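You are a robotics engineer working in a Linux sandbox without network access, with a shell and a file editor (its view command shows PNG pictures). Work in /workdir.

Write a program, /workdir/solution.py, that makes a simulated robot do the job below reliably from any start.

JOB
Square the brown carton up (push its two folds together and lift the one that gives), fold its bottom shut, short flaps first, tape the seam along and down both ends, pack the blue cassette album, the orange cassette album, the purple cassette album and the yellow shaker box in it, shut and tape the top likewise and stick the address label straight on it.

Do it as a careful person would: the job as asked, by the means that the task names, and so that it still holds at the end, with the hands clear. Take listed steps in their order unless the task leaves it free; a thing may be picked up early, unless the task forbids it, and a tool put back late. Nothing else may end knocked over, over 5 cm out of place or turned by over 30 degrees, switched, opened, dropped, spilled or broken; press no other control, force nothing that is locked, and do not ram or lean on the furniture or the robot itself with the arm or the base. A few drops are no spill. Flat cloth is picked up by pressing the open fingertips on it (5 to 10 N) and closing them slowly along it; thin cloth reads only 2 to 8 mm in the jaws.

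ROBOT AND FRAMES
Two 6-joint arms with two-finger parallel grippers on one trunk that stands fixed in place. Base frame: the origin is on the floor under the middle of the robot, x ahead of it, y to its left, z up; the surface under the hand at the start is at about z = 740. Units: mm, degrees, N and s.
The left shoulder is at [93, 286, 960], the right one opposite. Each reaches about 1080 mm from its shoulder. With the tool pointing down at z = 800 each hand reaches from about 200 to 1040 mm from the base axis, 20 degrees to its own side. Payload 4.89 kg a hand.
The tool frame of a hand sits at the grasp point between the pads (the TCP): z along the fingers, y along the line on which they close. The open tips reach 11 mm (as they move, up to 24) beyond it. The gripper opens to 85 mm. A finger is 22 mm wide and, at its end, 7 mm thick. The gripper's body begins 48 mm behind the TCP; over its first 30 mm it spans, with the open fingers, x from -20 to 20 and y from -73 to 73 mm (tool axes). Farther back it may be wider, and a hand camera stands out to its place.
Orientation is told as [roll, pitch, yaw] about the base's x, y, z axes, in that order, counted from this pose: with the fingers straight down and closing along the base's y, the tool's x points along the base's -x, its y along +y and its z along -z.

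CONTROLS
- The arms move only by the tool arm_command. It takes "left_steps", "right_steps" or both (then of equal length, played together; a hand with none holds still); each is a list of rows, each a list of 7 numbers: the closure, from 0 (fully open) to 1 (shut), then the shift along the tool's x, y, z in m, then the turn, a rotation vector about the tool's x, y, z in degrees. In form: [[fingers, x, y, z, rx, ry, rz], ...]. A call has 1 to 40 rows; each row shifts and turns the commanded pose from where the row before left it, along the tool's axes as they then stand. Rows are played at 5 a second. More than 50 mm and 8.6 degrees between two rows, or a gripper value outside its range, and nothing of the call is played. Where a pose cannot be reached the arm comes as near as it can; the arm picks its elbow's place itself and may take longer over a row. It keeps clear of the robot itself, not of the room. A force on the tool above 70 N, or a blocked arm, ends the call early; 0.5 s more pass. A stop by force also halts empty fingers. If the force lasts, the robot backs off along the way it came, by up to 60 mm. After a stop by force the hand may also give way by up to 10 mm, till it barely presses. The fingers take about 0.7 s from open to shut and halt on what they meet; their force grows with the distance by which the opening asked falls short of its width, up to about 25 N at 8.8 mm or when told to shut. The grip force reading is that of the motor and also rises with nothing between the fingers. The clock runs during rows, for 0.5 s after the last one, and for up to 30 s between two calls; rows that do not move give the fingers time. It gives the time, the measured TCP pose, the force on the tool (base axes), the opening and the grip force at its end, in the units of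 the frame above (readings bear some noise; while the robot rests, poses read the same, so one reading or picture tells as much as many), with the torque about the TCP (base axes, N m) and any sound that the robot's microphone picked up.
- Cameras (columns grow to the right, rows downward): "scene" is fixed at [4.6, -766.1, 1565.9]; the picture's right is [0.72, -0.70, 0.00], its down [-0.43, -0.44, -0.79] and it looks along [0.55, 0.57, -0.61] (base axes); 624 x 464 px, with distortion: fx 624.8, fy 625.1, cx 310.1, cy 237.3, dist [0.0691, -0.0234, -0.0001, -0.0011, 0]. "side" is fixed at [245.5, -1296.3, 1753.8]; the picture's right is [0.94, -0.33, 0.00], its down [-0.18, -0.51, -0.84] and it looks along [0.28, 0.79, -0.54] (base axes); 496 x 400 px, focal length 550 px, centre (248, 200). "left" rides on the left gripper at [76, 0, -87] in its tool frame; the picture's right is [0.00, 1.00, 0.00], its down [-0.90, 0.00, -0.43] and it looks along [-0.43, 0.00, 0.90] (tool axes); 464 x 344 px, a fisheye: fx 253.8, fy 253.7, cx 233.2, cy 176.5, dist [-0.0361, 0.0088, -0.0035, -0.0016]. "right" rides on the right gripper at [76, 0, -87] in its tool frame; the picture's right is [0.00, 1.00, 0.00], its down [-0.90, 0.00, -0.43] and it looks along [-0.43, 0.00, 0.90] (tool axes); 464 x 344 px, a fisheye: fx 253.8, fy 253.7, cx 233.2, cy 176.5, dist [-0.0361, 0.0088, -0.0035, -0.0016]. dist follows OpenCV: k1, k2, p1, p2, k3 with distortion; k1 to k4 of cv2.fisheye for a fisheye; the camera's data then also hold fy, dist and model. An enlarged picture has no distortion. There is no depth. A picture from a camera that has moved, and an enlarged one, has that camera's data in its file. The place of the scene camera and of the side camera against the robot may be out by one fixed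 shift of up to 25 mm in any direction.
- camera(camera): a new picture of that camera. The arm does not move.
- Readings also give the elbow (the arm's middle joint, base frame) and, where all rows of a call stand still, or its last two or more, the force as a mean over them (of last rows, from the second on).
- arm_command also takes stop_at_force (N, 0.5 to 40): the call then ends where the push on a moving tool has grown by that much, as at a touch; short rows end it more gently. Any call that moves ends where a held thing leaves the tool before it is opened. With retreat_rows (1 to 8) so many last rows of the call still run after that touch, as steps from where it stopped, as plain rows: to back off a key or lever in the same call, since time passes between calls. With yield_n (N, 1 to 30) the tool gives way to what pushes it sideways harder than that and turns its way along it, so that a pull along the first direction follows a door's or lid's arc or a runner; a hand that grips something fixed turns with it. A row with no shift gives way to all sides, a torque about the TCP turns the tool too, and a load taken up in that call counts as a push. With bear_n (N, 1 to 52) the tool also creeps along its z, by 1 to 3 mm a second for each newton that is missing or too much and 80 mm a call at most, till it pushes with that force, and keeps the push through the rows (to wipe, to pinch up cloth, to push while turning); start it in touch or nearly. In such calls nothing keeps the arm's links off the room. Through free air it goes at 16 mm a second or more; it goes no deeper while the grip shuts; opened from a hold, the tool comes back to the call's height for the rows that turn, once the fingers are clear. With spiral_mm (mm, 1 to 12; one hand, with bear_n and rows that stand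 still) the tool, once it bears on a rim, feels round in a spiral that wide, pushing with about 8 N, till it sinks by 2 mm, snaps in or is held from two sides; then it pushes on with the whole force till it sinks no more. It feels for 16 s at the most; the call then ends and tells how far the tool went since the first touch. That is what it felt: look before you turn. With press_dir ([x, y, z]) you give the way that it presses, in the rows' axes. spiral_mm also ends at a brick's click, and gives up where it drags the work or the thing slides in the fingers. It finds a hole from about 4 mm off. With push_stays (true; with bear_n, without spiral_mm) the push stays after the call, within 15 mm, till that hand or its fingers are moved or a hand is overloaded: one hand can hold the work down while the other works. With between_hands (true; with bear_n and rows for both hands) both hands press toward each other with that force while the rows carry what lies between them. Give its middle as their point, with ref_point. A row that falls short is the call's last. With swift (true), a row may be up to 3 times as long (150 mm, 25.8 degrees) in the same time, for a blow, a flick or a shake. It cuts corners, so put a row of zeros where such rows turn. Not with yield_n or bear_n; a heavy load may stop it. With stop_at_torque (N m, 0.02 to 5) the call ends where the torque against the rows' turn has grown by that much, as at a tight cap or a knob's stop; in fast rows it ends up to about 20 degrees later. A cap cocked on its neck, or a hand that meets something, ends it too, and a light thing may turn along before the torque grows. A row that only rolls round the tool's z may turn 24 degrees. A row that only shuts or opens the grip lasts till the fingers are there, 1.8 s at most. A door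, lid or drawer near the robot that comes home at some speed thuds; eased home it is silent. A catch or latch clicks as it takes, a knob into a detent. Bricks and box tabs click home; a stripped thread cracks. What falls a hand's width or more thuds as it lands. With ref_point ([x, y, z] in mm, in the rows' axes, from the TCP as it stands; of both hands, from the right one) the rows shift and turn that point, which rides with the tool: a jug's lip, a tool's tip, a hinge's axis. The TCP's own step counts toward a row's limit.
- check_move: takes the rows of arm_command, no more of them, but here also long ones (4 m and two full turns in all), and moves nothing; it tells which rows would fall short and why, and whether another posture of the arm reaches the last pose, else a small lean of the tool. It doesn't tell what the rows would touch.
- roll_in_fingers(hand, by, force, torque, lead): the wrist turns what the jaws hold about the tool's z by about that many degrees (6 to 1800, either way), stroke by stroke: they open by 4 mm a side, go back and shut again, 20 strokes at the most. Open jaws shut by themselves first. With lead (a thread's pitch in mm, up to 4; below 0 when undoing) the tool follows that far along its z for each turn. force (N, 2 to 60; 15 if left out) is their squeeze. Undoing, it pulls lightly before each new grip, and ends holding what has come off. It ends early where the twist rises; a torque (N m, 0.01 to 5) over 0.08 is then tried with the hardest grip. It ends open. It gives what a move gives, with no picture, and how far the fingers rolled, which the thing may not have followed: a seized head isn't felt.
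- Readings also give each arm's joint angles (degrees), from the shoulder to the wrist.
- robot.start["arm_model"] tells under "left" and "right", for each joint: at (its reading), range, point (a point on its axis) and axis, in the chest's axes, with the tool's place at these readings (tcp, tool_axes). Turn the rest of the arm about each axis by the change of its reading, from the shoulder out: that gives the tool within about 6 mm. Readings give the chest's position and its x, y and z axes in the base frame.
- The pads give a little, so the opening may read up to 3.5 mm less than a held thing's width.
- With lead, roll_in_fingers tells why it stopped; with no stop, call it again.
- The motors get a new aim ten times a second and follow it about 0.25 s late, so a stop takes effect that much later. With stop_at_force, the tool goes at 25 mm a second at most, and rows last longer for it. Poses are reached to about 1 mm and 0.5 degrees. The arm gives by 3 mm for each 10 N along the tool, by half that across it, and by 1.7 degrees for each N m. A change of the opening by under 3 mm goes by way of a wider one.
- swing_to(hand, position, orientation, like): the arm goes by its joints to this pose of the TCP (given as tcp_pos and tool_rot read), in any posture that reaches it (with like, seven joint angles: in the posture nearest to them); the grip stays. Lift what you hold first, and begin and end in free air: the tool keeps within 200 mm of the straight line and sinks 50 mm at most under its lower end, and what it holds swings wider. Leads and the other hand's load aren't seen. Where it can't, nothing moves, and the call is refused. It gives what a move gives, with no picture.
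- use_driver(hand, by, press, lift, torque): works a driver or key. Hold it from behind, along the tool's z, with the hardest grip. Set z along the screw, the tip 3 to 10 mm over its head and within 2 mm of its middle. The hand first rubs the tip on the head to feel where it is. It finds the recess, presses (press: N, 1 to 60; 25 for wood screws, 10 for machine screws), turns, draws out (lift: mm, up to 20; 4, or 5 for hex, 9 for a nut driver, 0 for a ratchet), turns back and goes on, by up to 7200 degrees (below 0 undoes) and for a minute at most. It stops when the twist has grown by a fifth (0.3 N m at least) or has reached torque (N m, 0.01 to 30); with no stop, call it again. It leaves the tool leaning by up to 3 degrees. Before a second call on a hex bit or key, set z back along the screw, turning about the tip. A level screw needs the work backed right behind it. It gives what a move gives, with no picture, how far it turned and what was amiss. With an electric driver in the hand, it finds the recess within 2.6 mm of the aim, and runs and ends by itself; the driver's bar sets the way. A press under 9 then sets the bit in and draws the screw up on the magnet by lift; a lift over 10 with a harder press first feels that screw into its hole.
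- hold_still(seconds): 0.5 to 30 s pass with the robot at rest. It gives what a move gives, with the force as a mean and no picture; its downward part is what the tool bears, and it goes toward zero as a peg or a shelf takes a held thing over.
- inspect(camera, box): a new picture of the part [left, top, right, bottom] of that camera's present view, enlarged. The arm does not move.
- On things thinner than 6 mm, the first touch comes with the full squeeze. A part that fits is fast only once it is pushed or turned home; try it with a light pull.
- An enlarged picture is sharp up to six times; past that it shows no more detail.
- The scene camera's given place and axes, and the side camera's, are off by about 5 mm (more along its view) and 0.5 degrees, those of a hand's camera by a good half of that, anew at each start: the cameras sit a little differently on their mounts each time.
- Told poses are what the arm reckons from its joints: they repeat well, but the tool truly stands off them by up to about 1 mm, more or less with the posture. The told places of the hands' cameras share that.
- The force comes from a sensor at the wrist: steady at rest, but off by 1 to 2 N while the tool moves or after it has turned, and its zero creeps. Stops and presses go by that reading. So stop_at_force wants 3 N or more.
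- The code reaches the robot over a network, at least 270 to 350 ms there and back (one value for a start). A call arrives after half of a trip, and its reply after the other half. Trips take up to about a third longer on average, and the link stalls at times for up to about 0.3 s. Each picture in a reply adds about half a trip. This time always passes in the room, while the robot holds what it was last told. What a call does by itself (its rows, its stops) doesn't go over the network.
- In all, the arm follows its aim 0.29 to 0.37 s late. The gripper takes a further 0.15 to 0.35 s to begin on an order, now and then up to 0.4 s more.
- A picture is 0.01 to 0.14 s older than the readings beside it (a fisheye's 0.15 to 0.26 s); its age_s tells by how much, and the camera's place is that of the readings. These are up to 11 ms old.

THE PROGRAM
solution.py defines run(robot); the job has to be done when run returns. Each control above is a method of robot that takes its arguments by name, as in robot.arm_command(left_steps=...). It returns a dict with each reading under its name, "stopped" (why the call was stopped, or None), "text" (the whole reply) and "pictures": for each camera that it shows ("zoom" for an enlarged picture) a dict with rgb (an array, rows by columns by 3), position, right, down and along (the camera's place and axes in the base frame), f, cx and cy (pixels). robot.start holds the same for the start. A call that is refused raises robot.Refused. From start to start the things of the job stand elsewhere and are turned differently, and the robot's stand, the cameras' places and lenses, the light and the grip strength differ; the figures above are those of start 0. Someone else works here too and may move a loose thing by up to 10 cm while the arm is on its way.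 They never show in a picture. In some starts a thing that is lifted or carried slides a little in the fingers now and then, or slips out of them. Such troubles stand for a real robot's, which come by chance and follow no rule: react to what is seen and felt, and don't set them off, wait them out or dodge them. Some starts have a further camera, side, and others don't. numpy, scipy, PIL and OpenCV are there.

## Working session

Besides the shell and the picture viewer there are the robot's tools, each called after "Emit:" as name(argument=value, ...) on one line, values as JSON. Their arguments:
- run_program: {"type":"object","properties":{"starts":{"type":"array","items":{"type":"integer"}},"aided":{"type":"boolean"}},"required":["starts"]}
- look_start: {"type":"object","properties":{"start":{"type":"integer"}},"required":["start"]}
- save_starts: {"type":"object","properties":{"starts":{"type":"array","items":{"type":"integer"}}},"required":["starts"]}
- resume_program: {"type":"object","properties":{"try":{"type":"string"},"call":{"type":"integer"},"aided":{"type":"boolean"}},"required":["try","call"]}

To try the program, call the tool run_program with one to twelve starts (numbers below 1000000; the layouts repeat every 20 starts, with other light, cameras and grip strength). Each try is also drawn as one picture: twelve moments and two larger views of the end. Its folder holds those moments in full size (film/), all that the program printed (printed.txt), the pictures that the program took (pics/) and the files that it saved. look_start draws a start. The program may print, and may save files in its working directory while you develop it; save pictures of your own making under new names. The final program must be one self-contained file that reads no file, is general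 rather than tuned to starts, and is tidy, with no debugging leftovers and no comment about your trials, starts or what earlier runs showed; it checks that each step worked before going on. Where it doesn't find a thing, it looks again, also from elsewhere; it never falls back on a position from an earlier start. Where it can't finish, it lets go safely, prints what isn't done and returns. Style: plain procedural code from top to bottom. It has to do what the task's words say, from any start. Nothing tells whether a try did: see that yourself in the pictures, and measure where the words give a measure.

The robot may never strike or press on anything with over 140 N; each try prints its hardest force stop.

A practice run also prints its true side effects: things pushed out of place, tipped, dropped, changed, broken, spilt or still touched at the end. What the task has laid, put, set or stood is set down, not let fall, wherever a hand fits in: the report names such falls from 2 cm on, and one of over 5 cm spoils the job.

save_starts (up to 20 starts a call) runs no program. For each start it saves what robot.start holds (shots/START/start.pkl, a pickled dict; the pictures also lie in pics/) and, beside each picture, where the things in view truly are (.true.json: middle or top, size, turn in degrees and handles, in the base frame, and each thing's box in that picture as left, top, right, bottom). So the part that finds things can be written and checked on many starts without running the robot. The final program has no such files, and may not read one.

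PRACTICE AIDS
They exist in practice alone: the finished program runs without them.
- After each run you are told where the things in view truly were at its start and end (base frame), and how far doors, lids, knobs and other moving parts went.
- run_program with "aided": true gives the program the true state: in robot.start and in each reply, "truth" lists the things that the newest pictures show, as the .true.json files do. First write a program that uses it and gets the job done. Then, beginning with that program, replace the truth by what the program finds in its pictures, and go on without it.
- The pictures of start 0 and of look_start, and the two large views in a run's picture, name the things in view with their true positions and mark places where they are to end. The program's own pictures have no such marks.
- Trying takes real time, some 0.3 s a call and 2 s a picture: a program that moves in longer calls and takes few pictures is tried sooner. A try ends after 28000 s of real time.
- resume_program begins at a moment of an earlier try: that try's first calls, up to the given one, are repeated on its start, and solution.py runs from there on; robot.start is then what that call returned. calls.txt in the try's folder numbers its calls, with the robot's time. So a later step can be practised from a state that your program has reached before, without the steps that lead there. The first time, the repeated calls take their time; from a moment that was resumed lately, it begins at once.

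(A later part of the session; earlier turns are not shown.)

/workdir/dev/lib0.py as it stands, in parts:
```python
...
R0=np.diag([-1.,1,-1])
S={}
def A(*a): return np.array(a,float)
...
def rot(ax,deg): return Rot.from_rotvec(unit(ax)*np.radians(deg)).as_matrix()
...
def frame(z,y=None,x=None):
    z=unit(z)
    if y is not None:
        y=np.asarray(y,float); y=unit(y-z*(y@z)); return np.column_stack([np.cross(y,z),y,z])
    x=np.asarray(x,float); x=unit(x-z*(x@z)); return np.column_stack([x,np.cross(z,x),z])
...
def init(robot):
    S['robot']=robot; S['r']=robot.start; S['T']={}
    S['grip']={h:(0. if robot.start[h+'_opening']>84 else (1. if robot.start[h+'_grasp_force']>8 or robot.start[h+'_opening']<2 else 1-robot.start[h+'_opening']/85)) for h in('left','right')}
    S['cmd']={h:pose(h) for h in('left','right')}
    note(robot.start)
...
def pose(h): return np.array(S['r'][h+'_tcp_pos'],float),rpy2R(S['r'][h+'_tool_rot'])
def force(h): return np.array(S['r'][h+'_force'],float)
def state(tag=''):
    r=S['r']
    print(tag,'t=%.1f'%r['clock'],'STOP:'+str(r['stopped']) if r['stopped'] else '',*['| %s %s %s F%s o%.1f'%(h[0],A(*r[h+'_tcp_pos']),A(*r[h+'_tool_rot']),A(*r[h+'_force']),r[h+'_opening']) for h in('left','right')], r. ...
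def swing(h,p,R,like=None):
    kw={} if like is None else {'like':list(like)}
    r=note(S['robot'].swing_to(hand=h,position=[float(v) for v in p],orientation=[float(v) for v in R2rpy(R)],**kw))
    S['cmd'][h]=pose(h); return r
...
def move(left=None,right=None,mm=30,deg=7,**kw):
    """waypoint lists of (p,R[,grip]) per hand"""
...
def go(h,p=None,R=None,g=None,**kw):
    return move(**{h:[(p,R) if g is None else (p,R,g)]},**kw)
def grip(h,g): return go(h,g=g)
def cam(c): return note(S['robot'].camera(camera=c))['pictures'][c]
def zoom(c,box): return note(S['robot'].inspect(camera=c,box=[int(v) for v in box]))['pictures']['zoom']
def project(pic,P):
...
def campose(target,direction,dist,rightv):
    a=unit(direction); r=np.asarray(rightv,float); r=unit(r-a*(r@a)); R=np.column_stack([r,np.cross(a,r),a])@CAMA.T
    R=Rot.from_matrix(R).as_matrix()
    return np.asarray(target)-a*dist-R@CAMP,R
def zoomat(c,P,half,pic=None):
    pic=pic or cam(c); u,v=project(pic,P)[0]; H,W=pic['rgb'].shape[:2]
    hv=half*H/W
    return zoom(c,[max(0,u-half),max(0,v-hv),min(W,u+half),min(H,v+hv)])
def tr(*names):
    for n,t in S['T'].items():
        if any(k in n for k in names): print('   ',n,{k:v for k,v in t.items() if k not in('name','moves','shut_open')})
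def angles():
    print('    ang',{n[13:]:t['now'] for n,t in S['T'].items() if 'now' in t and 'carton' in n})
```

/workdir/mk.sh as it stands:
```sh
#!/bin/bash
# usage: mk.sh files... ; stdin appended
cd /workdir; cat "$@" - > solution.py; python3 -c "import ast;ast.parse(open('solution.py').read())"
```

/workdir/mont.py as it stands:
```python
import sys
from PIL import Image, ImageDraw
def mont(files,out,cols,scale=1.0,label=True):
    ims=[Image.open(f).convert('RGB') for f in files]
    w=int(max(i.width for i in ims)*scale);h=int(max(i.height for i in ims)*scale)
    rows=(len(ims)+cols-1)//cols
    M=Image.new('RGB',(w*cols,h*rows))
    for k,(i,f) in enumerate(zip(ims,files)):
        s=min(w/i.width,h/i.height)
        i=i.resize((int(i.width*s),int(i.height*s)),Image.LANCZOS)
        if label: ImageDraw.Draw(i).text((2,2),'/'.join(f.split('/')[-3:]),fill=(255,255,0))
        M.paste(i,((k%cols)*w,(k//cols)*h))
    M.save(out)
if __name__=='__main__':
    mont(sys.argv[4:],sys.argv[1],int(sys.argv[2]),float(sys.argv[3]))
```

View /tmp/a.png

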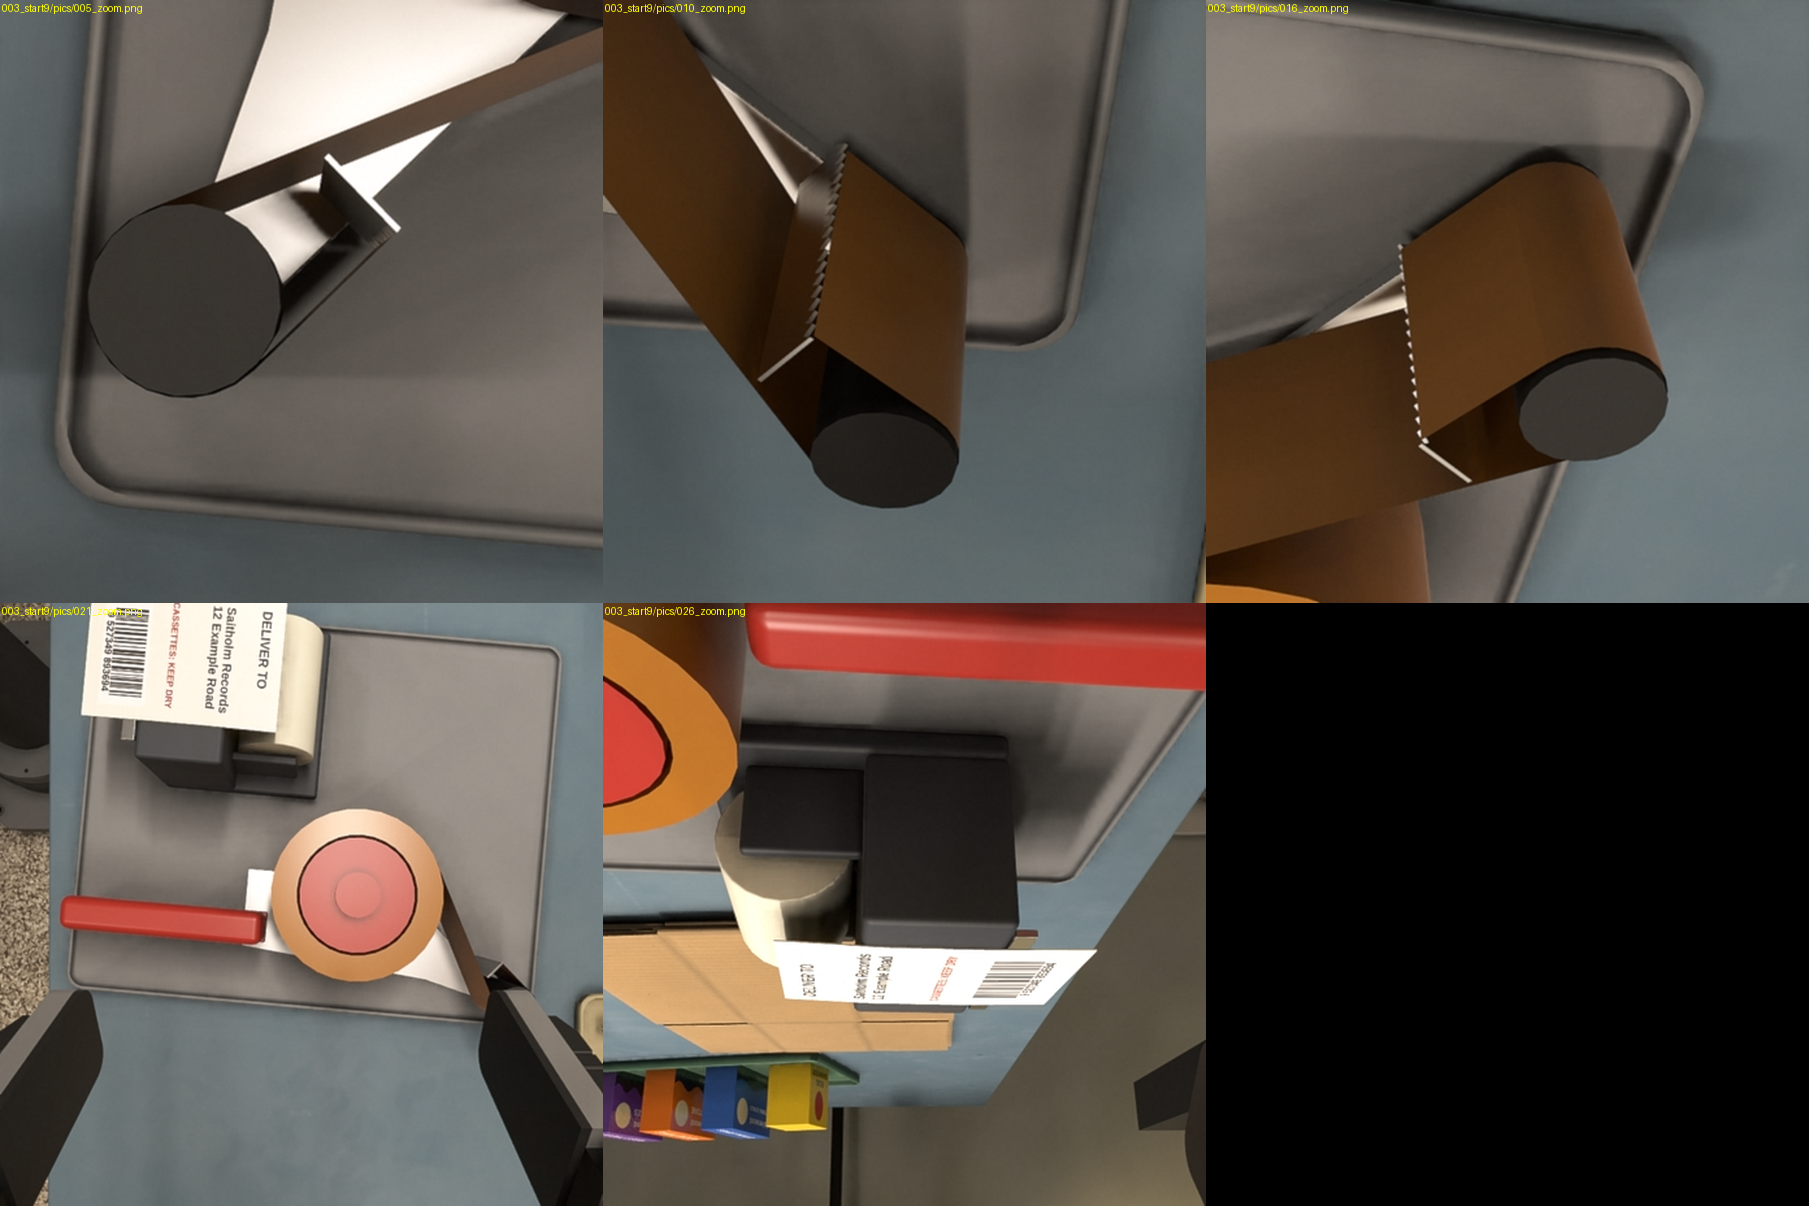

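```bash
cd /workdir; ./mk.sh dev/lib0.py <<'E'
def run(robot):
    init(robot)
    T=S['T']; c=A(*T['brown carton']['centre']); ya=np.radians(T['brown carton']['yaw']); c[2]=740
    e=A(np.cos(ya),np.sin(ya),0); n=np.cross(Z,e)
    RL=frame(rot(n,-25)@-Z,x=-e); RR=frame(-Z,x=e)
    print(RL[:,2],e)
    pl=c-e*(117+11+10)+Z*26; pr=c+e*(273+11+12)+Z*21
    move(left=(pl+Z*150,RL,.3),right=(pr+Z*150,RR,.3)); state()
    move(left=(pl+Z*10,RL),right=(pr+Z*10,RR)); state()
    go('left',pl-Z*10,stop_at_force=4); state(); print(S['r']['text'][:300]); go('left',pose('left')[0]+2*Z); state()
    go('right',pr-Z*10,stop_at_force=4); state(); go('right',pose('right')[0]+2*Z); state()
    cam('scene'); cam('left'); cam('right')
    go('left',pose('left')[0]+e*6); state(); tr('carton inside')
    go('right',pose('right')[0]-e*30,stop_at_force=6); state(); angles(); tr('carton inside')
    p0=pose('right')[0]
    cam('side')
    for a in [4,7,10,15,20,30,40,50,60,70,80,90]:
        r=np.radians(a)
        go('right',p0+e*155*(np.cos(r)-1)+Z*155*(np.sin(r)-.035)); state(a); angles()
    cam('side'); cam('scene');tr('carton')
    for a in [85,80,70,60]:
        r=np.radians(a)
        go('right',p0+e*155*(np.cos(r)-1)+Z*155*(np.sin(r)-.035)); state(a); angles()
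E
```

```text
(no output)
```

Emit:
run_program(starts=[9], aided=true)

```text
start 9: the program ran to its end; ended at 38 s after 30 calls; force stops 0; side effects: none; picture: runs/004_start9/film.png
truly, at the start (base frame, mm): brown carton middle [561.0, 154.0, 742.0], turned -88.0 degrees; blue cassette album middle [673.0, 403.0, 780.0], turned -78.0 degrees; brown carton inside top [519.0, 152.0, 821.0], turned -88.0 degrees; orange cassette album middle [745.0, 420.0, 780.0], turned -76.0 degrees; purple cassette album middle [817.0, 438.0, 780.0], turned -74.0 degrees; yellow shaker box middle [600.0, 375.0, 778.0], turned -72.0 degrees; address label middle [469.0, -247.0, 819.0], turned -95.0 degrees; brown carton back wall middle [568.0, -1.0, 751.0], turned to 178.0 degrees (shut 90.0, open 0.0); brown carton right wall middle [569.0, -39.0, 744.0], turned to 2.0 degrees (shut 90.0, open 0.0); brown carton back bottom flap middle [480.0, -5.0, 751.0], turned to 0.0 degrees (shut 90.0, open 0.0); brown carton right bottom flap middle [486.0, -42.0, 744.0], turned to -0.0 degrees (shut 90.0, open 0.0); brown carton back top flap middle [655.0, 3.0, 751.0], turned to 0.0 degrees (shut 90.0, open 0.0); brown carton right top flap middle [653.0, -35.0, 744.0], turned to -0.0 degrees (shut 90.0, open 0.0); order tray middle [712.0, 412.0, 746.0], turned -76.0 degrees; label feeder middle [495.0, -249.0, 781.0], turned -95.0 degrees; red patch plug middle [788.0, 579.0, 751.0], turned -90.0 degrees
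truly, at the end (base frame, mm): brown carton middle [562.0, 169.0, 742.0], turned -88.0 degrees; blue cassette album middle [673.0, 404.0, 780.0], turned -78.0 degrees; brown carton inside top [520.0, 168.0, 821.0], turned -88.0 degrees; orange cassette album middle [745.0, 421.0, 780.0], turned -76.0 degrees; purple cassette album middle [817.0, 438.0, 780.0], turned -74.0 degrees; yellow shaker box middle [600.0, 376.0, 778.0], turned -72.0 degrees; address label middle [469.0, -247.0, 819.0], turned -95.0 degrees; brown carton left wall middle [561.0, 207.0, 748.0], turned to 2.0 degrees (shut 90.0, open 0.0); brown carton left bottom flap middle [477.0, 204.0, 748.0], turned to 0.0 degrees (shut 90.0, open 0.0); brown carton left top flap middle [644.0, 210.0, 748.0], turned to 0.0 degrees (shut 90.0, open 0.0); brown carton right wall middle [569.0, -23.0, 744.0], turned to 2.0 degrees (shut 90.0, open 0.0); brown carton back wall middle [567.0, 15.0, 751.0], turned to 178.0 degrees (shut 90.0, open 0.0); brown carton front bottom flap middle [475.0, 166.0, 742.0], turned to 0.0 degrees (shut 90.0, open 0.0); brown carton front top flap middle [650.0, 172.0, 742.0], turned to 0.0 degrees (shut 90.0, open 0.0); brown carton right bottom flap middle [485.0, -26.0, 744.0], turned to -0.0 degrees (shut 90.0, open 0.0); brown carton right top flap middle [652.0, -20.0, 744.0], turned to -0.0 degrees (shut 90.0, open 0.0)
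truly, parts that move: brown carton back wall turns from 90 (shut) to 0 (open) degrees: 178 at the start, 178 to 178 on the way, 178 at the end; brown carton right wall turns from 90 (shut) to 0 (open) degrees: 2 at the start, 2 to 2 on the way, 2 at the end; brown carton back bottom flap turns from 90 (shut) to 0 (open) degrees: 0 at the start, 0 to 0 on the way, 0 at the end; brown carton right bottom flap turns from 90 (shut) to 0 (open) degrees: -0 at the start, -0 to -0 on the way, -0 at the end; brown carton back top flap turns from 90 (shut) to 0 (open) degrees: 0 at the start, 0 to 0 on the way, 0 at the end; brown carton right top flap turns from 90 (shut) to 0 (open) degrees: -0 at the start, -0 to -0 on the way, -0 at the end; brown carton left wall turns from 90 (shut) to 0 (open) degrees: 2 at the start, 2 to 2 on the way, 2 at the end; brown carton left top flap turns from 90 (shut) to 0 (open) degrees: 0 at the start, 0 to 0 on the way, 0 at the end
.03], 'pivot': [613.0, -21.0, 744.0], 'now': -0.0}
    brown carton left wall {'centre': [561.0, 207.0, 748.0], 'axis': [-1.0, -0.03, 0.0], 'pivot': [563.0, 130.0, 749.0], 'now': 2.0}
    brown carton left top flap {'centre': [644.0, 210.0, 748.0], 'handles': [[675.0, 211.0, 748.0]], 'axis': [-0.03, 1.0, -0.03], 'pivot': [605.0, 209.0, 748.0], 'now': 0.0}
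    brown carton left bottom flap {'centre': [477.0, 204.0, 748.0], 'handles': [[447.0, 178.0, 749.0]], 'axis': [0.03, -1.0, 0.03], 'pivot': [517.0, 206.0, 748.0], 'now': 0.0}
    brown carton front top flap {'centre': [650.0, 172.0, 742.0], 'handles': [[681.0, 174.0, 742.0]], 'axis': [0.03, -1.0, 0.0], 'pivot': [610.0, 171.0, 742.0], 'now': 0.0}
    brown carton front bottom flap {'centre': [475.0, 166.0, 742.0], 'handles': [[442.0, 203.0, 742.0]], 'axis': [-0.03, 1.0, 0.0], 'pivot': [514.0, 168.0, 742.0], 'now': 0.0}
85 t=33.8  | l [554.6 284.9 774.1] [  0.  -25.  -88.1] F[-0.4  0.2 -1. ] o59.2 | r [565.6  29.4 910. ] [ 0.2  0.1 92. ] F[-0.3  0.   0. ] o59.2 
    ang {'back wall': 178.0, 'right wall': 2.0, 'back bottom flap': 0.0, 'right bottom flap': -0.0, 'back top flap': 0.0, 'right top flap': -0.0, 'left wall': 2.0, 'left top flap': 0.0, 'left bottom flap': 0.0, 'front top flap': 0.0, 'front bottom flap': 0.0}
80 t=35.1  | l [554.6 284.9 774.1] [  0.  -25.  -88.1] F[-0.4  0.1  0. ] o59.2 | r [566.1  16.5 907.9] [ 0.2  0.1 92. ] F[-0.4  0.1 -0.2] o59.2 
    ang {'back wall': 178.0, 'right wall': 2.0, 'back bottom flap': 0.0, 'right bottom flap': -0.0, 'back top flap': 0.0, 'right top flap': -0.0, 'left wall': 2.0, 'left top flap': 0.0, 'left bottom flap': 0.0, 'front top flap': 0.0, 'front bottom flap': 0.0}
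70 t=36.3  | l [554.7 284.8 774.1] [  0.  -25.  -88.1] F[ 0.1 -0.3 -0.4] o59.2 | r [566.8  -9.8 900.8] [ 0.2  0.  92. ] F[-0.1 -0.2  0.1] o59.2 
    ang {'back wall': 178.0, 'right wall': 2.0, 'back bottom flap': 0.0, 'right bottom flap': -0.0, 'back top flap': 0.0, 'right top flap': -0.0, 'left wall': 2.0, 'left top flap': 0.0, 'left bottom flap': 0.0, 'front top flap': 0.0, 'front bottom flap': 0.0}
60 t=37.5  | l [554.6 284.9 774. ] [  0.  -25.  -88.1] F[ 0.4  0.  -0.1] o59.2 | r [567.1 -34.6 889.2] [ 0.2  0.  92. ] F[0.4 0.  0.6] o59.2 
    ang {'back wall': 178.0, 'right wall': 2.0, 'back bottom flap': 0.0, 'right bottom flap': -0.0, 'back top flap': 0.0, 'right top flap': -0.0, 'left wall': 2.0, 'left top flap': 0.0, 'left bottom flap': 0.0, 'front top flap': 0.0, 'front bottom flap': 0.0}
```

```bash
cd /workdir; head -36 runs/004_start9/printed.txt | grep -v ang | cut -c1-200; python3 mont.py /tmp/a.png 3 .9 runs/004_start9/pics/0[01][1-9]*.png
```

```text
[ 0.  -0.4 -0.9] [ 0. -1.  0.]
 t=3.7  | l [555.7 290.6 916.1] [ -0.1 -24.9 -88.1] F[-1.7 -0.3 -1.7] o59.2 | r [ 571.8 -142.3  911.1] [ 0.2  0.1 92. ] F[ 0.4  0.2 -0.2] o59.2 
 t=5.7  | l [556.2 291.1 776.1] [ -0.1 -25.  -88.1] F[-1.3 -1.5 -0.9] o59.2 | r [ 572.3 -142.5  770.9] [ 0.2  0.1 92. ] F[ 0.4  0.3 -0.1] o59.2 
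clock: 7.2
left_tcp_pos: [556.3, 290.6, 771.7]
left_tool_rot: [0.0, -24.9, -88.1]
left_force: [0.3, 0.4, 0.1]
left_torque: [-0.03, 0.05, -0.03]
left_opening: 59.2
left_grasp_force: 0.0
left_elbow: [242.1, 452.9, 1342.8]
right_tcp_pos:
 t=8.4  | l [555.4 290.8 774.1] [  0.  -25.  -88.1] F[-0.1 -0.2 -0.3] o59.2 | r [ 572.  -142.5  771. ] [ 0.2  0.1 92. ] F[ 0.4  0.1 -0.4] o59.2 
 t=11.4  | l [555.4 290.8 774.2] [  0.  -24.9 -88.1] F[ 0.2 -0.3 -0.7] o59.2 | r [ 572.1 -142.4  761.1] [ 0.2  0.1 92. ] F[ 0.  -0.1 -0.2] o59.2 
 t=14.2  | l [554.7 284.9 774. ] [  0.  -24.9 -88.1] F[-0.4  0.4 -1.2] o59.2 | r [ 572.1 -142.4  761.2] [ 0.2  0.1 92. ] F[ 0.3  0.  -0.4] o59.2 
    brown carton inside {'top': [519.0, 152.0, 821.0], 'size': [218.0, 143.0], 'yaw': -88.0}
 t=16.5  | l [554.7 284.9 774.1] [  0.  -24.9 -88.1] F[-0.4 -0.1 -1.1] o59.2 | r [ 570.3 -112.2  761. ] [ 0.2  0.2 92. ] F[-0.2 -0.7  0.1] o59.2 
    brown carton inside {'top': [520.0, 167.0, 821.0], 'size': [218.0, 143.0], 'yaw': -88.0}
4 t=18.2  | l [554.7 284.8 774.1] [  0.  -25.  -88.1] F[-0.7 -0.3 -0.8] o59.2 | r [ 569.2 -111.9  766.2] [ 0.2  0.1 92. ] F[-0.1 -0.2 -0.5] o59.2 
7 t=19.4  | l [554.7 284.9 774. ] [  0.  -25.  -88.1] F[-0.4 -0.2 -0.7] o59.2 | r [ 569.8 -110.7  774. ] [ 0.2  0.1 92. ] F[-0.3  0.1 -0.2] o59.2 
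10 t=20.6  | l [554.7 284.8 774. ] [  0.  -25.  -88.1] F[-0.3 -0.2 -0.3] o59.2 | r [ 569.5 -109.4  781.7] [ 0.2  0.1 92. ] F[ 0.2  0.1 -0.4] o59.2 
15 t=21.8  | l [554.6 284.9 774.1] [  0.  -25.  -88.1] F[ 0.5 -0.4 -0.1] o59.2 | r [ 569.3 -107.1  795.2] [ 0.2  0.1 92. ] F[-0.4 -0.3 -0.1] o59.2 
20 t=23.0  | l [554.7 284.9 774.1] [  0.  -25.  -88.1] F[ 0.4 -0.3 -0.3] o59.2 | r [ 569.8 -103.4  808.6] [ 0.2  0.1 92. ] F[ 0.1  0.  -0.3] o59.2 
30 t=24.2  | l [554.6 284.8 774.1] [  0.  -24.9 -88.1] F[ 0.5 -0.3  0. ] o59.2 | r [568.9 -91.  833.2] [ 0.2  0.2 92. ] F[0.  0.2 0. ] o59.2 
40 t=25.4  | l [554.7 284.8 774.1] [  0.  -24.9 -88.1] F[ 0.4  0.4 -0.9] o59.2 | r [569.1 -75.5 854.4] [ 0.2  0.2 92. ] F[ 0.  -0.2 -0.4] o59.2 
```

View /tmp/a.png

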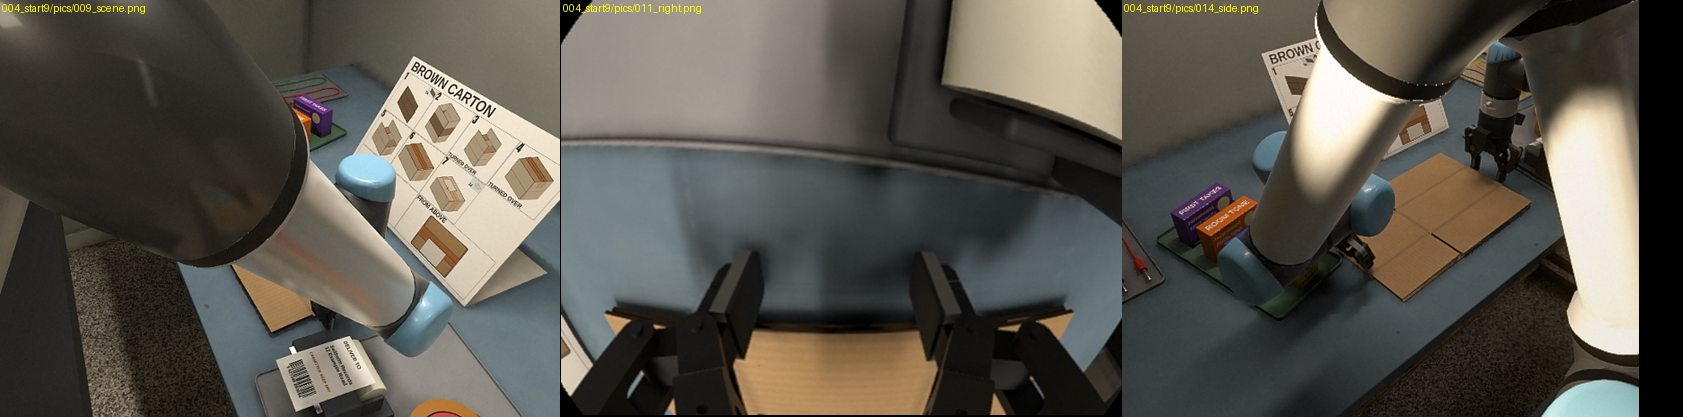

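```bash
cd /workdir; pip list 2>/dev/null; ./mk.sh dev/lib0.py <<'E'
def run(robot):
    init(robot)
    T=S['T']; c=A(*T['brown carton']['centre']); ya=np.radians(T['brown carton']['yaw']); c[2]=740
    e=A(np.cos(ya),np.sin(ya),0); n=np.cross(Z,e)
    go('left',A(560,350,950),R0,g=1)
    p,R=campose(A(550,350,1060),Y,600,-X); swing('right',p,R); pic=cam('right'); zoomat('right',A(530,350,1080),80,pic); zoomat('right',A(530,350,1010),40,pic)
    go('left',R=rot(Z,-90)@R0); zoomat('right',A(560,350,1010),40,pic);zoomat('right',A(560,350,960),20,pic)
    grip('left',0); zoomat('right',A(560,350,1010),40,pic)
    go('left',R=rot(Z,90)@R0,g=.3);zoomat('right',A(560,350,1010),40,pic)
    go('left',R=R0)
    RL=frame(-Z,x=-e); RR=frame(-Z,x=e)
    pl=c-e*(117+11+8)+Z*19; pr=c+e*(273+11+8)+Z*19
    swing('right',pr+Z*200,RR)
    move(left=(pl+Z*150,RL,.3),right=(pr+Z*150,RR,.3)); state()
    move(left=(pl+Z*10,RL),right=(pr+Z*10,RR)); state()
    r=go('left',pl-Z*10,stop_at_force=4); state(); print(r['text'][-300:],r['stopped']); S['cmd']['left']=pose('left'); go('left',pose('left')[0]+2*Z); state()
    go('right',pr-Z*10,stop_at_force=4); state(); S['cmd']['right']=pose('right');go('right',pose('right')[0]+2*Z); state()
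    cam('side')
    go('left',pose('left')[0]+e*6); state(); tr('carton inside')
    go('right',pose('right')[0]-e*30,stop_at_force=6); state();S['cmd']['right']=pose('right'); tr('carton inside')
    p0=pose('right')[0]
    for a in [4,7,10,15,20,30,40,50,60,55,50,40]:
        r=np.radians(a)
        go('right',p0+e*155*(np.cos(r)-1)+Z*155*(np.sin(r)-.035)); print(a,force('left'),force('right'),T['brown carton back wall']['now'])
    cam('side');
E
```

```text
(no output)
```

Emit:
run_program(starts=[9], aided=true)

```text
start 9: the program ran to its end; ended at 58 s after 36 calls; force stops 0; side effects: to goods is still touched; picture: runs/005_start9/film.png
truly, at the start (base frame, mm): brown carton middle [561.0, 154.0, 742.0], turned -88.0 degrees; blue cassette album middle [673.0, 403.0, 780.0], turned -78.0 degrees; brown carton inside top [519.0, 152.0, 821.0], turned -88.0 degrees; orange cassette album middle [745.0, 420.0, 780.0], turned -76.0 degrees; purple cassette album middle [817.0, 438.0, 780.0], turned -74.0 degrees; yellow shaker box middle [600.0, 375.0, 778.0], turned -72.0 degrees; address label middle [469.0, -247.0, 819.0], turned -95.0 degrees; brown carton back wall middle [568.0, -1.0, 751.0], turned to 178.0 degrees (shut 90.0, open 0.0); brown carton right wall middle [569.0, -39.0, 744.0], turned to 2.0 degrees (shut 90.0, open 0.0); brown carton back bottom flap middle [480.0, -5.0, 751.0], turned to 0.0 degrees (shut 90.0, open 0.0); brown carton right bottom flap middle [486.0, -42.0, 744.0], turned to -0.0 degrees (shut 90.0, open 0.0); brown carton back top flap middle [655.0, 3.0, 751.0], turned to 0.0 degrees (shut 90.0, open 0.0); brown carton right top flap middle [653.0, -35.0, 744.0], turned to -0.0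 degrees (shut 90.0, open 0.0); order tray middle [712.0, 412.0, 746.0], turned -76.0 degrees; label feeder middle [495.0, -249.0, 781.0], turned -95.0 degrees; red patch plug middle [788.0, 579.0, 751.0], turned -90.0 degrees
truly, at the end (base frame, mm): brown carton middle [563.0, 173.0, 742.0], turned -88.0 degrees; blue cassette album middle [673.0, 403.0, 780.0], turned -78.0 degrees; brown carton inside top [521.0, 172.0, 821.0], turned -88.0 degrees; orange cassette album middle [745.0, 420.0, 780.0], turned -76.0 degrees; purple cassette album middle [817.0, 438.0, 780.0], turned -74.0 degrees; yellow shaker box middle [600.0, 375.0, 778.0], turned -72.0 degrees; address label middle [469.0, -247.0, 819.0], turned -95.0 degrees; brown carton left wall middle [561.0, 211.0, 748.0], turned to 2.0 degrees (shut 90.0, open 0.0); brown carton left bottom flap middle [478.0, 208.0, 748.0], turned to 0.0 degrees (shut 90.0, open 0.0); brown carton left top flap middle [645.0, 214.0, 748.0], turned to 0.0 degrees (shut 90.0, open 0.0); brown carton right wall middle [569.0, -19.0, 744.0], turned to 2.0 degrees (shut 90.0, open 0.0); brown carton back wall middle [568.0, 18.0, 751.0], turned to 178.0 degrees (shut 90.0, open 0.0); brown carton front bottom flap middle [475.0, 170.0, 742.0], turned to 0.0 degrees (shut 90.0, open 0.0); brown carton front top flap middle [650.0, 176.0, 742.0], turned to 0.0 degrees (shut 90.0, open 0.0); brown carton right bottom flap middle [485.0, -22.0, 744.0], turned to -0.0 degrees (shut 90.0, open 0.0); brown carton right top flap middle [653.0, -16.0, 744.0], turned to -0.0 degrees (shut 90.0, open 0.0)
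truly, parts that move: brown carton back wall turns from 90 (shut) to 0 (open) degrees: 178 at the start, 178 to 178 on the way, 178 at the end; brown carton right wall turns from 90 (shut) to 0 (open) degrees: 2 at the start, 2 to 2 on the way, 2 at the end; brown carton back bottom flap turns from 90 (shut) to 0 (open) degrees: 0 at the start, 0 to 0 on the way, 0 at the end; brown carton right bottom flap turns from 90 (shut) to 0 (open) degrees: -0 at the start, -0 to -0 on the way, -0 at the end; brown carton back top flap turns from 90 (shut) to 0 (open) degrees: 0 at the start, 0 to 0 on the way, 0 at the end; brown carton right top flap turns from 90 (shut) to 0 (open) degrees: -0 at the start, -0 to -0 on the way, -0 at the end; brown carton left wall turns from 90 (shut) to 0 (open) degrees: 2 at the start, 2 to 2 on the way, 2 at the end; brown carton left top flap turns from 90 (shut) to 0 (open) degrees: 0 at the start, 0 to 0 on the way, 0 at the end
33.6  | l [557.1 289.7 770.3] [  0.2   0.3 -88. ] F[-0.5  0.8  3.7] o60.5 | r [ 571.9 -137.8  768.7] [ 0.1  0.1 91.9] F[ 0.7  0.3 -0.4] o59.2 
 t=35.0 STOP:stopped in row 1 (left hand): the force on the tool changed by as much as was asked; the commanded pose now lies on the row's line, as far along as the tool got | l [557.  289.7 770.3] [  0.5   0.2 -88. ] F[-0.5  0.1  3.3] o60.5 | r [ 571.5 -137.8  768.4] [ 0.   0.  91.9] F[ 0.  -0.1 -0.5] o59.2 
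t the tool's z of: [80.0, -260.0]
chest position: [-0.2, 0.1, 960.1]
chest axes: [[1.0, 0.0, 0.0001], [0.0, 1.0, 0.0], [-0.0001, 0.0, 1.0]]
stopped in row 1 (left hand): the force on the tool changed by as much as was asked; the commanded pose now lies on the row's line, as far along as the tool got stopped in row 1 (left hand): the force on the tool changed by as much as was asked; the commanded pose now lies on the row's line, as far along as the tool got
 t=36.2  | l [556.7 289.8 771.1] [  0.1   0.1 -88. ] F[-0.6 -0.7 -0.6] o59.9 | r [ 571.6 -137.8  768.3] [ 0.   0.  91.9] F[ 0.6  0.  -0.3] o59.2 
 t=37.9 STOP:stopped in row 1 (right hand): the force on the tool changed by as much as was asked; the commanded pose now lies on the row's line, as far along as the tool got | l [556.8 289.8 771.3] [  0.1   0.1 -88. ] F[-0.6 -0.5 -0.1] o59.9 | r [ 572.  -137.8  759.1] [ 0.   0.  91.9] F[0.7 0.1 0.9] o59.2 
 t=39.1  | l [556.7 289.8 771.3] [  0.1   0.1 -88. ] F[-0.3 -0.4  0. ] o59.9 | r [ 571.9 -137.9  760.9] [ 0.   0.  91.9] F[ 0.   0.1 -0.1] o59.2 
 t=40.9  | l [556.5 283.6 770.6] [  0.2   0.1 -88. ] F[0.2 0.6 0.3] o59.9 | r [ 572.  -137.9  760.9] [ 0.   0.  91.9] F[-0.1 -0.3  0.1] o59.2 
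    brown carton inside {'top': [519.0, 152.0, 821.0], 'size': [218.0, 143.0], 'yaw': -88.0}
 t=43.0  | l [556.5 283.6 770.5] [  0.2   0.1 -88. ] F[ 0.1 -0.1  0.2] o59.9 | r [ 570.2 -108.4  761.1] [ 0.   0.1 91.9] F[ 0.5 -0.4  0.2] o59.2 
    brown carton inside {'top': [520.0, 171.0, 821.0], 'size': [218.0, 143.0], 'yaw': -88.0}
4 [-0.4  0.3  0.3] [ 0.2  0.3 -0.6] 178.0
7 [-0.2 -0.2  0. ] [ 0.   0.4 -0.7] 178.0
10 [-0.2  0.1  0.1] [ 0.2  0.3 -0.4] 178.0
15 [-0.5  0.3  1. ] [ 0.3 -0.2 -0.8] 178.0
20 [-0.3  0.   0. ] [ 0.1  0.4 -0.7] 178.0
30 [-0.3  0.   0.9] [ 0.3  0.4 -0.4] 178.0
40 [-0.3 -0.6  1.6] [ 0.3  0.3 -0.8] 178.0
50 [ 0.  -0.4  1.2] [ 0.3  0.1 -0.5] 178.0
60 [-0.4 -0.4  0.8] [0.4 0.3 0.2] 178.0
55 [-0.8  0.1  0.2] [ 0.5  0.  -0.3] 178.0
50 [-1.5  0.4  0.8] [0.7 0.6 0.1] 178.0
40 [-1.3  0.1 -0.3] [ 0.1  0.6 -0.1] 178.0
```

```bash
cd /workdir; cat > dev/grid.py <<'E'
import sys,json,numpy as np,cv2
sys.path.insert(0,'/workdir/dev')
from lib0 import *
def load(f):
    p=json.load(open(f[:-4]+'.json'))
    for k in('position','right','down','along'): p[k]=np.array(p[k])
    p['rgb']=cv2.imread(f)[:,:,::-1].copy(); return p
def ortho(pic,o,u,v,ur,vr,s=2,step=20):
    us=np.arange(ur[0],ur[1],1/s); vs=np.arange(vr[1],vr[0],-1/s)
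    U,V=np.meshgrid(us,vs); P=o+U[...,None]*u+V[...,None]*v
    q=project(pic,P.reshape(-1,3)).reshape(*U.shape,2).astype(np.float32)
    im=cv2.remap(pic['rgb'],q[...,0],q[...,1],cv2.INTER_LINEAR)
    if step:
        ov=im.copy()
        for a in range(int(np.ceil(ur[0]/step))*step,int(ur[1]),step):
            x=int((a-ur[0])*s); cv2.line(ov,(x,0),(x,im.shape[0]),(0,255,255),1)
        for a in range(int(np.ceil(vr[0]/step))*step,int(vr[1]),step):
            y=int((vr[1]-a)*s); cv2.line(ov,(0,y),(im.shape[1],y),(0,255,255),1)
        im=cv2.addWeighted(im,.78,ov,.22,0)
        for a in range(int(np.ceil(ur[0]/step))*step,int(ur[1]),step): cv2.putText(im,str(a),(int((a-ur[0])*s),10),0,.33,(255,255,0))
        for a in range(int(np.ceil(vr[0]/step))*step,int(vr[1]),step): cv2.putText(im,str(a),(0,int((vr[1]-a)*s)),0,.33,(255,255,0))
    return im
def save(f,im): cv2.imwrite(f,im[:,:,::-1])
def gam(im,g=.55): return (255*(im/255.)**g).astype(np.uint8)
E
python3 - <<'E'
import sys,glob; sys.path.insert(0,'dev')
from grid import *
F=[load(f) for f in sorted(glob.glob('runs/005_start9/pics/*zoom.png'))]
for f in F: f['rgb']=gam(f['rgb'])
o=A(560,350,950)
a=[ortho(F[i],o,X,Z,(-120,120),(-40,160),2.5) for i in (0,2,4,5)]
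b=ortho(F[0],o,X,Z,(-240,240),(-60,340),1.25,40); c=ortho(F[3],o,X,Z,(-60,60),(-40,60),5,10)
save('/tmp/a.png',np.vstack([np.hstack([b,a[0],a[1]]),np.hstack([c,a[2],a[3]])]))
E
```

```text
(no output)
```

View /tmp/a.png

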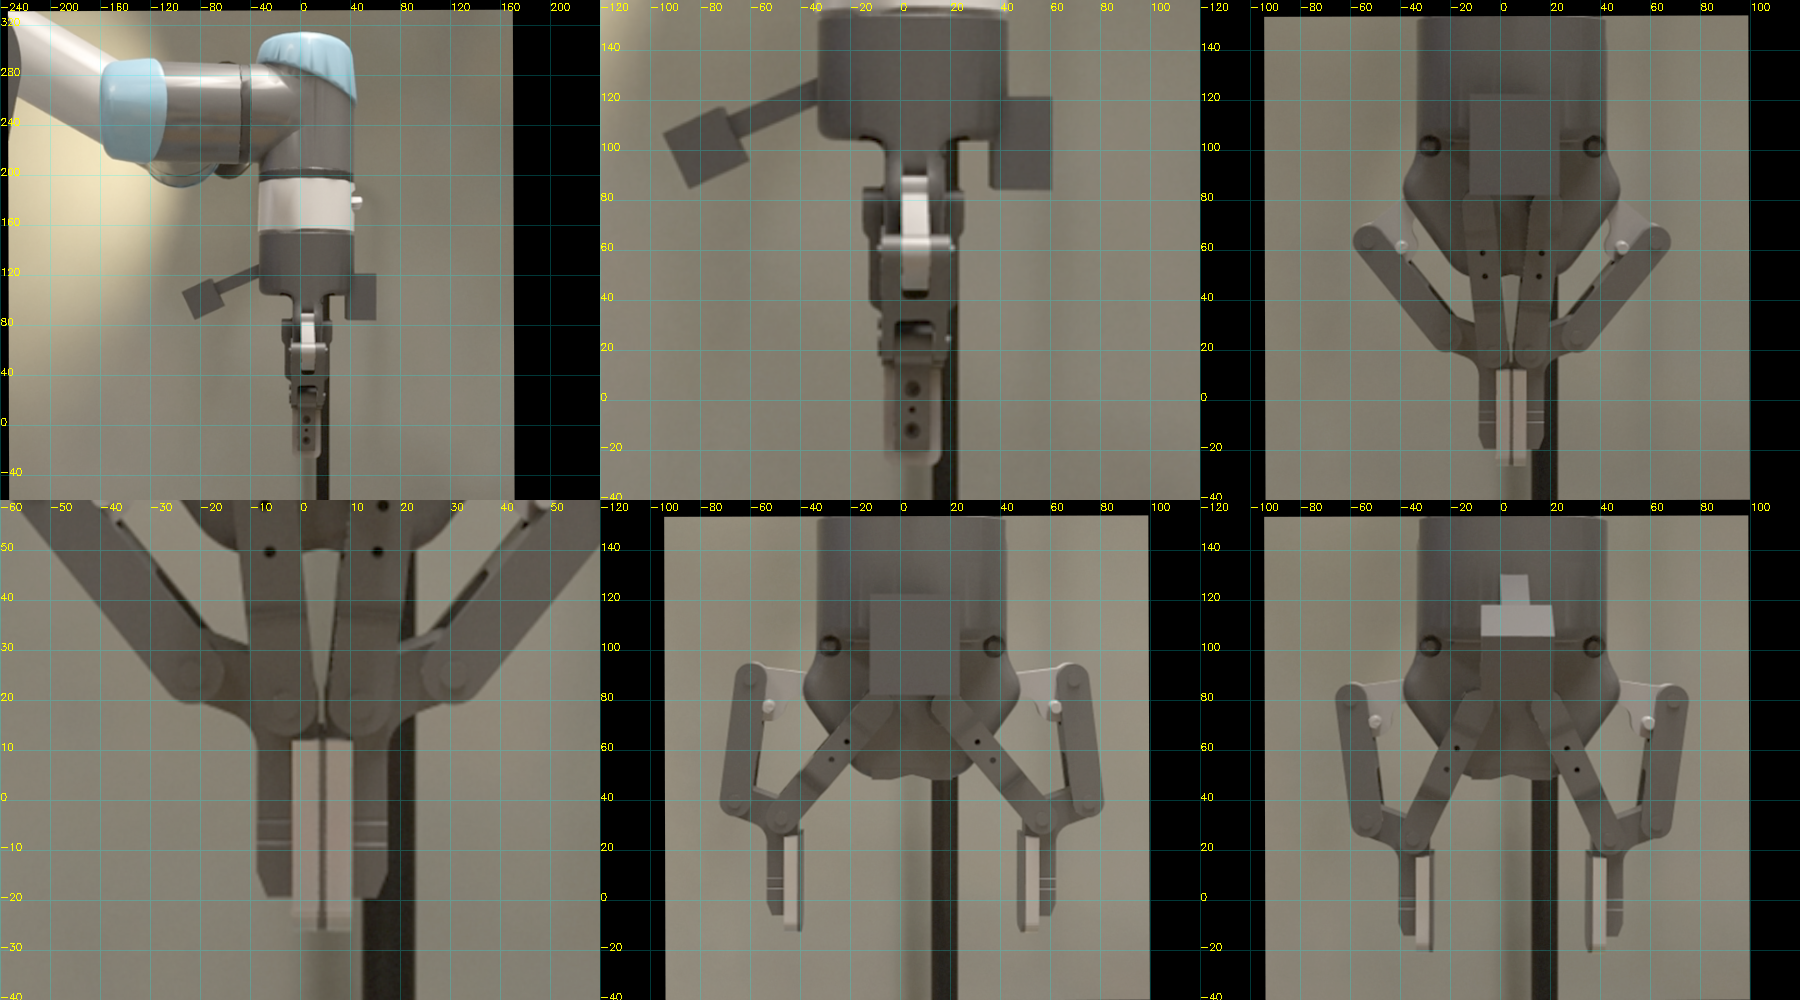

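```bash
cd /workdir; sed -i "s/'STOP:'+str(r\['stopped'\]) if/'STOP:'+str(r['stopped'])[:75] if/" dev/lib0.py; ./mk.sh dev/lib0.py <<'E'
def run(robot):
    init(robot)
    T=S['T']; c=A(*T['brown carton']['centre']); ya=np.radians(T['brown carton']['yaw']); c[2]=740
    e=A(np.cos(ya),np.sin(ya),0); n=np.cross(Z,e)
    RL=frame(-Z,x=-e); RR=frame(-Z,x=e)
    pl=c-e*(117+11+8-20)+Z*20.5; pr=c+e*(273+11+8+20)+Z*20.5
    move(left=(c+e*70+Z*150,RL,.3),right=(pr+Z*250+e*80,RR,.3))
    go('left',c+e*70+Z*36); go('left',c+e*70+Z*20,stop_at_force=6); state()
    go('left',S['cmd']['left'][0]+e*20); state(); tr('inside'); go('left',S['cmd']['left'][0]+Z*30)
    move(left=[(pl+Z*40,RL),(pl,RL)],right=[(pr+Z*100,RR),(pr,RR)]); state()
    cam('side')
    go('left',pl+e*8)
    go('right',pose('right')[0]-e*30,stop_at_force=6); state(); tr('carton inside')
    p0=pose('right')[0]
    for a in [4,7,10,15,20,30,40,50,60,55,50,40]:
        r=np.radians(a)
        go('right',p0+e*155*(np.cos(r)-1)+Z*155*(np.sin(r)-.035)); print(a,force('left'),force('right'),T['brown carton back wall']['now'])
    cam('side');
E
```

```text
(no output)
```

Emit:
run_program(starts=[9], aided=true)

```text
start 9: the program ran to its end; ended at 35 s after 22 calls; force stops 0; side effects: to carton left is still touched; picture: runs/006_start9/film.png
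truly, at the start (base frame, mm): brown carton middle [561.0, 154.0, 742.0], turned -88.0 degrees; blue cassette album middle [673.0, 403.0, 780.0], turned -78.0 degrees; brown carton inside top [519.0, 152.0, 821.0], turned -88.0 degrees; orange cassette album middle [745.0, 420.0, 780.0], turned -76.0 degrees; purple cassette album middle [817.0, 438.0, 780.0], turned -74.0 degrees; yellow shaker box middle [600.0, 375.0, 778.0], turned -72.0 degrees; address label middle [469.0, -247.0, 819.0], turned -95.0 degrees; brown carton back wall middle [568.0, -1.0, 751.0], turned to 178.0 degrees (shut 90.0, open 0.0); brown carton right wall middle [569.0, -39.0, 744.0], turned to 2.0 degrees (shut 90.0, open 0.0); brown carton back bottom flap middle [480.0, -5.0, 751.0], turned to 0.0 degrees (shut 90.0, open 0.0); brown carton right bottom flap middle [486.0, -42.0, 744.0], turned to -0.0 degrees (shut 90.0, open 0.0); brown carton back top flap middle [655.0, 3.0, 751.0], turned to 0.0 degrees (shut 90.0, open 0.0); brown carton right top flap middle [653.0, -35.0, 744.0], turned to -0.0 degrees (shut 90.0, open 0.0); order tray middle [712.0, 412.0, 746.0], turned -76.0 degrees; label feeder middle [495.0, -249.0, 781.0], turned -95.0 degrees; red patch plug middle [788.0, 579.0, 751.0], turned -90.0 degrees
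truly, at the end (base frame, mm): brown carton middle [561.0, 172.0, 742.0], turned -89.0 degrees; blue cassette album middle [674.0, 408.0, 780.0], turned -79.0 degrees; brown carton inside top [519.0, 171.0, 821.0], turned -89.0 degrees; orange cassette album middle [746.0, 424.0, 780.0], turned -77.0 degrees; purple cassette album middle [818.0, 440.0, 780.0], turned -76.0 degrees; yellow shaker box middle [600.0, 381.0, 778.0], turned -73.0 degrees; address label middle [469.0, -247.0, 819.0], turned -95.0 degrees; brown carton left wall middle [561.0, 210.0, 748.0], turned to 2.0 degrees (shut 90.0, open 0.0); brown carton left bottom flap middle [477.0, 208.0, 748.0], turned to -0.2 degrees (shut 90.0, open 0.0); brown carton left top flap middle [644.0, 211.0, 748.0], turned to 0.1 degrees (shut 90.0, open 0.0); brown carton front bottom flap middle [474.0, 171.0, 742.0], turned to 0.3 degrees (shut 90.0, open 0.0); brown carton front top flap middle [649.0, 174.0, 742.0], turned to 0.1 degrees (shut 90.0, open 0.0); brown carton right wall middle [564.0, -21.0, 744.0], turned to 2.0 degrees (shut 90.0, open 0.0); brown carton back wall middle [564.0, 17.0, 751.0], turned to 178.0 degrees (shut 90.0, open 0.0); brown carton right top flap middle [648.0, -19.0, 744.0], turned to 0.0 degrees (shut 90.0, open 0.0); brown carton right bottom flap middle [481.0, -22.0, 744.0], turned to -0.1 degrees (shut 90.0, open 0.0)
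truly, parts that move: brown carton back wall turns from 90 (shut) to 0 (open) degrees: 178 at the start, 178 to 178 on the way, 178 at the end; brown carton right wall turns from 90 (shut) to 0 (open) degrees: 2 at the start, 2 to 2 on the way, 2 at the end; brown carton back bottom flap turns from 90 (shut) to 0 (open) degrees: 0 at the start, 0 to 0 on the way, 0 at the end; brown carton right bottom flap turns from 90 (shut) to 0 (open) degrees: -0 at the start, -0.1 to -0 on the way, -0.1 at the end; brown carton back top flap turns from 90 (shut) to 0 (open) degrees: 0 at the start, 0 to 0 on the way, 0 at the end; brown carton right top flap turns from 90 (shut) to 0 (open) degrees: -0 at the start, -0 to -0 on the way, 0 at the end; brown carton left wall turns from 90 (shut) to 0 (open) degrees: 2 at the start, 2 to 2.1 on the way, 2 at the end; brown carton front top flap turns from 90 (shut) to 0 (open) degrees: 0 at the start, 0 to 0.2 on the way, 0.1 at the end
 t=7.6 STOP:stopped in row 1 (left hand): the force on the tool changed by as much as w | l [563.8  83.4 771.9] [ -0.2   0.1 -88.1] F[0.1 0.7 1.1] o59.2 | r [ 574.8 -238.  1010.7] [ 0.2  0.  92.1] F[ 0.3  0.1 -0.5] o59.2 
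 t=8.9  | l [564.1  63.5 772. ] [ -0.2   0.2 -88.1] F[-0.6 -0.1 -0.2] o59.2 | r [ 574.9 -237.9 1010.7] [ 0.2  0.  92.1] F[ 0.5  0.1 -0.4] o59.2 
    brown carton inside {'top': [519.0, 151.0, 821.0], 'size': [218.0, 143.0], 'yaw': -88.0}
 t=13.3  | l [556.8 270.3 765.6] [ -0.1  -0.4 -88.2] F[-2.   1.5 13.8] o61.2 | r [ 570.6 -158.2  760.9] [ 0.3  0.  92.1] F[ 0.4  0.1 -0.2] o59.2 
 t=17.3 STOP:stopped in row 1 (right hand): the force on the tool changed by as much as  | l [557.2 263.3 766.3] [  0.1  -0.3 -88.2] F[0.  2.  3.8] o59.6 | r [ 568.6 -134.5  761.8] [ 0.2  0.  92.2] F[-0.2  0.  -0.4] o59.2 
    brown carton inside {'top': [520.0, 145.0, 821.0], 'size': [218.0, 143.0], 'yaw': -88.0}
4 [-0.2  1.   3.7] [ 0.3 -0.6 -0.8] 178.0
7 [-0.1  1.9  3.9] [-0.4 -2.2 -1.3] 178.0
10 [0.5 2.6 4.1] [ 0.1 -3.3 -0.9] 178.0
15 [0.  4.3 5. ] [ 0.4 -5.7 -0.8] 178.0
20 [0.5 5.6 5.7] [ 0.4 -8.2 -0.5] 178.0
30 [-1.3  9.4  8.2] [  0.  -14.    0.9] 178.0
40 [-1.2 15.8 12.6] [ -0.1 -21.9   3.1] 178.0
50 [-2.1 25.9 19.4] [  0.4 -35.6   7.9] 178.0
60 [-1.5 36.  25.8] [ -0.1 -50.6  13.7] 178.0
55 [-1.2 33.  24.6] [ -0.3 -30.5   5.9] 178.0
50 [-0.5 25.  23.1] [ -0.1 -14.9   0.8] 178.0
40 [ 0.4 -0.2  0.9] [ 0.2 -0.2 -0.2] 178.0
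```

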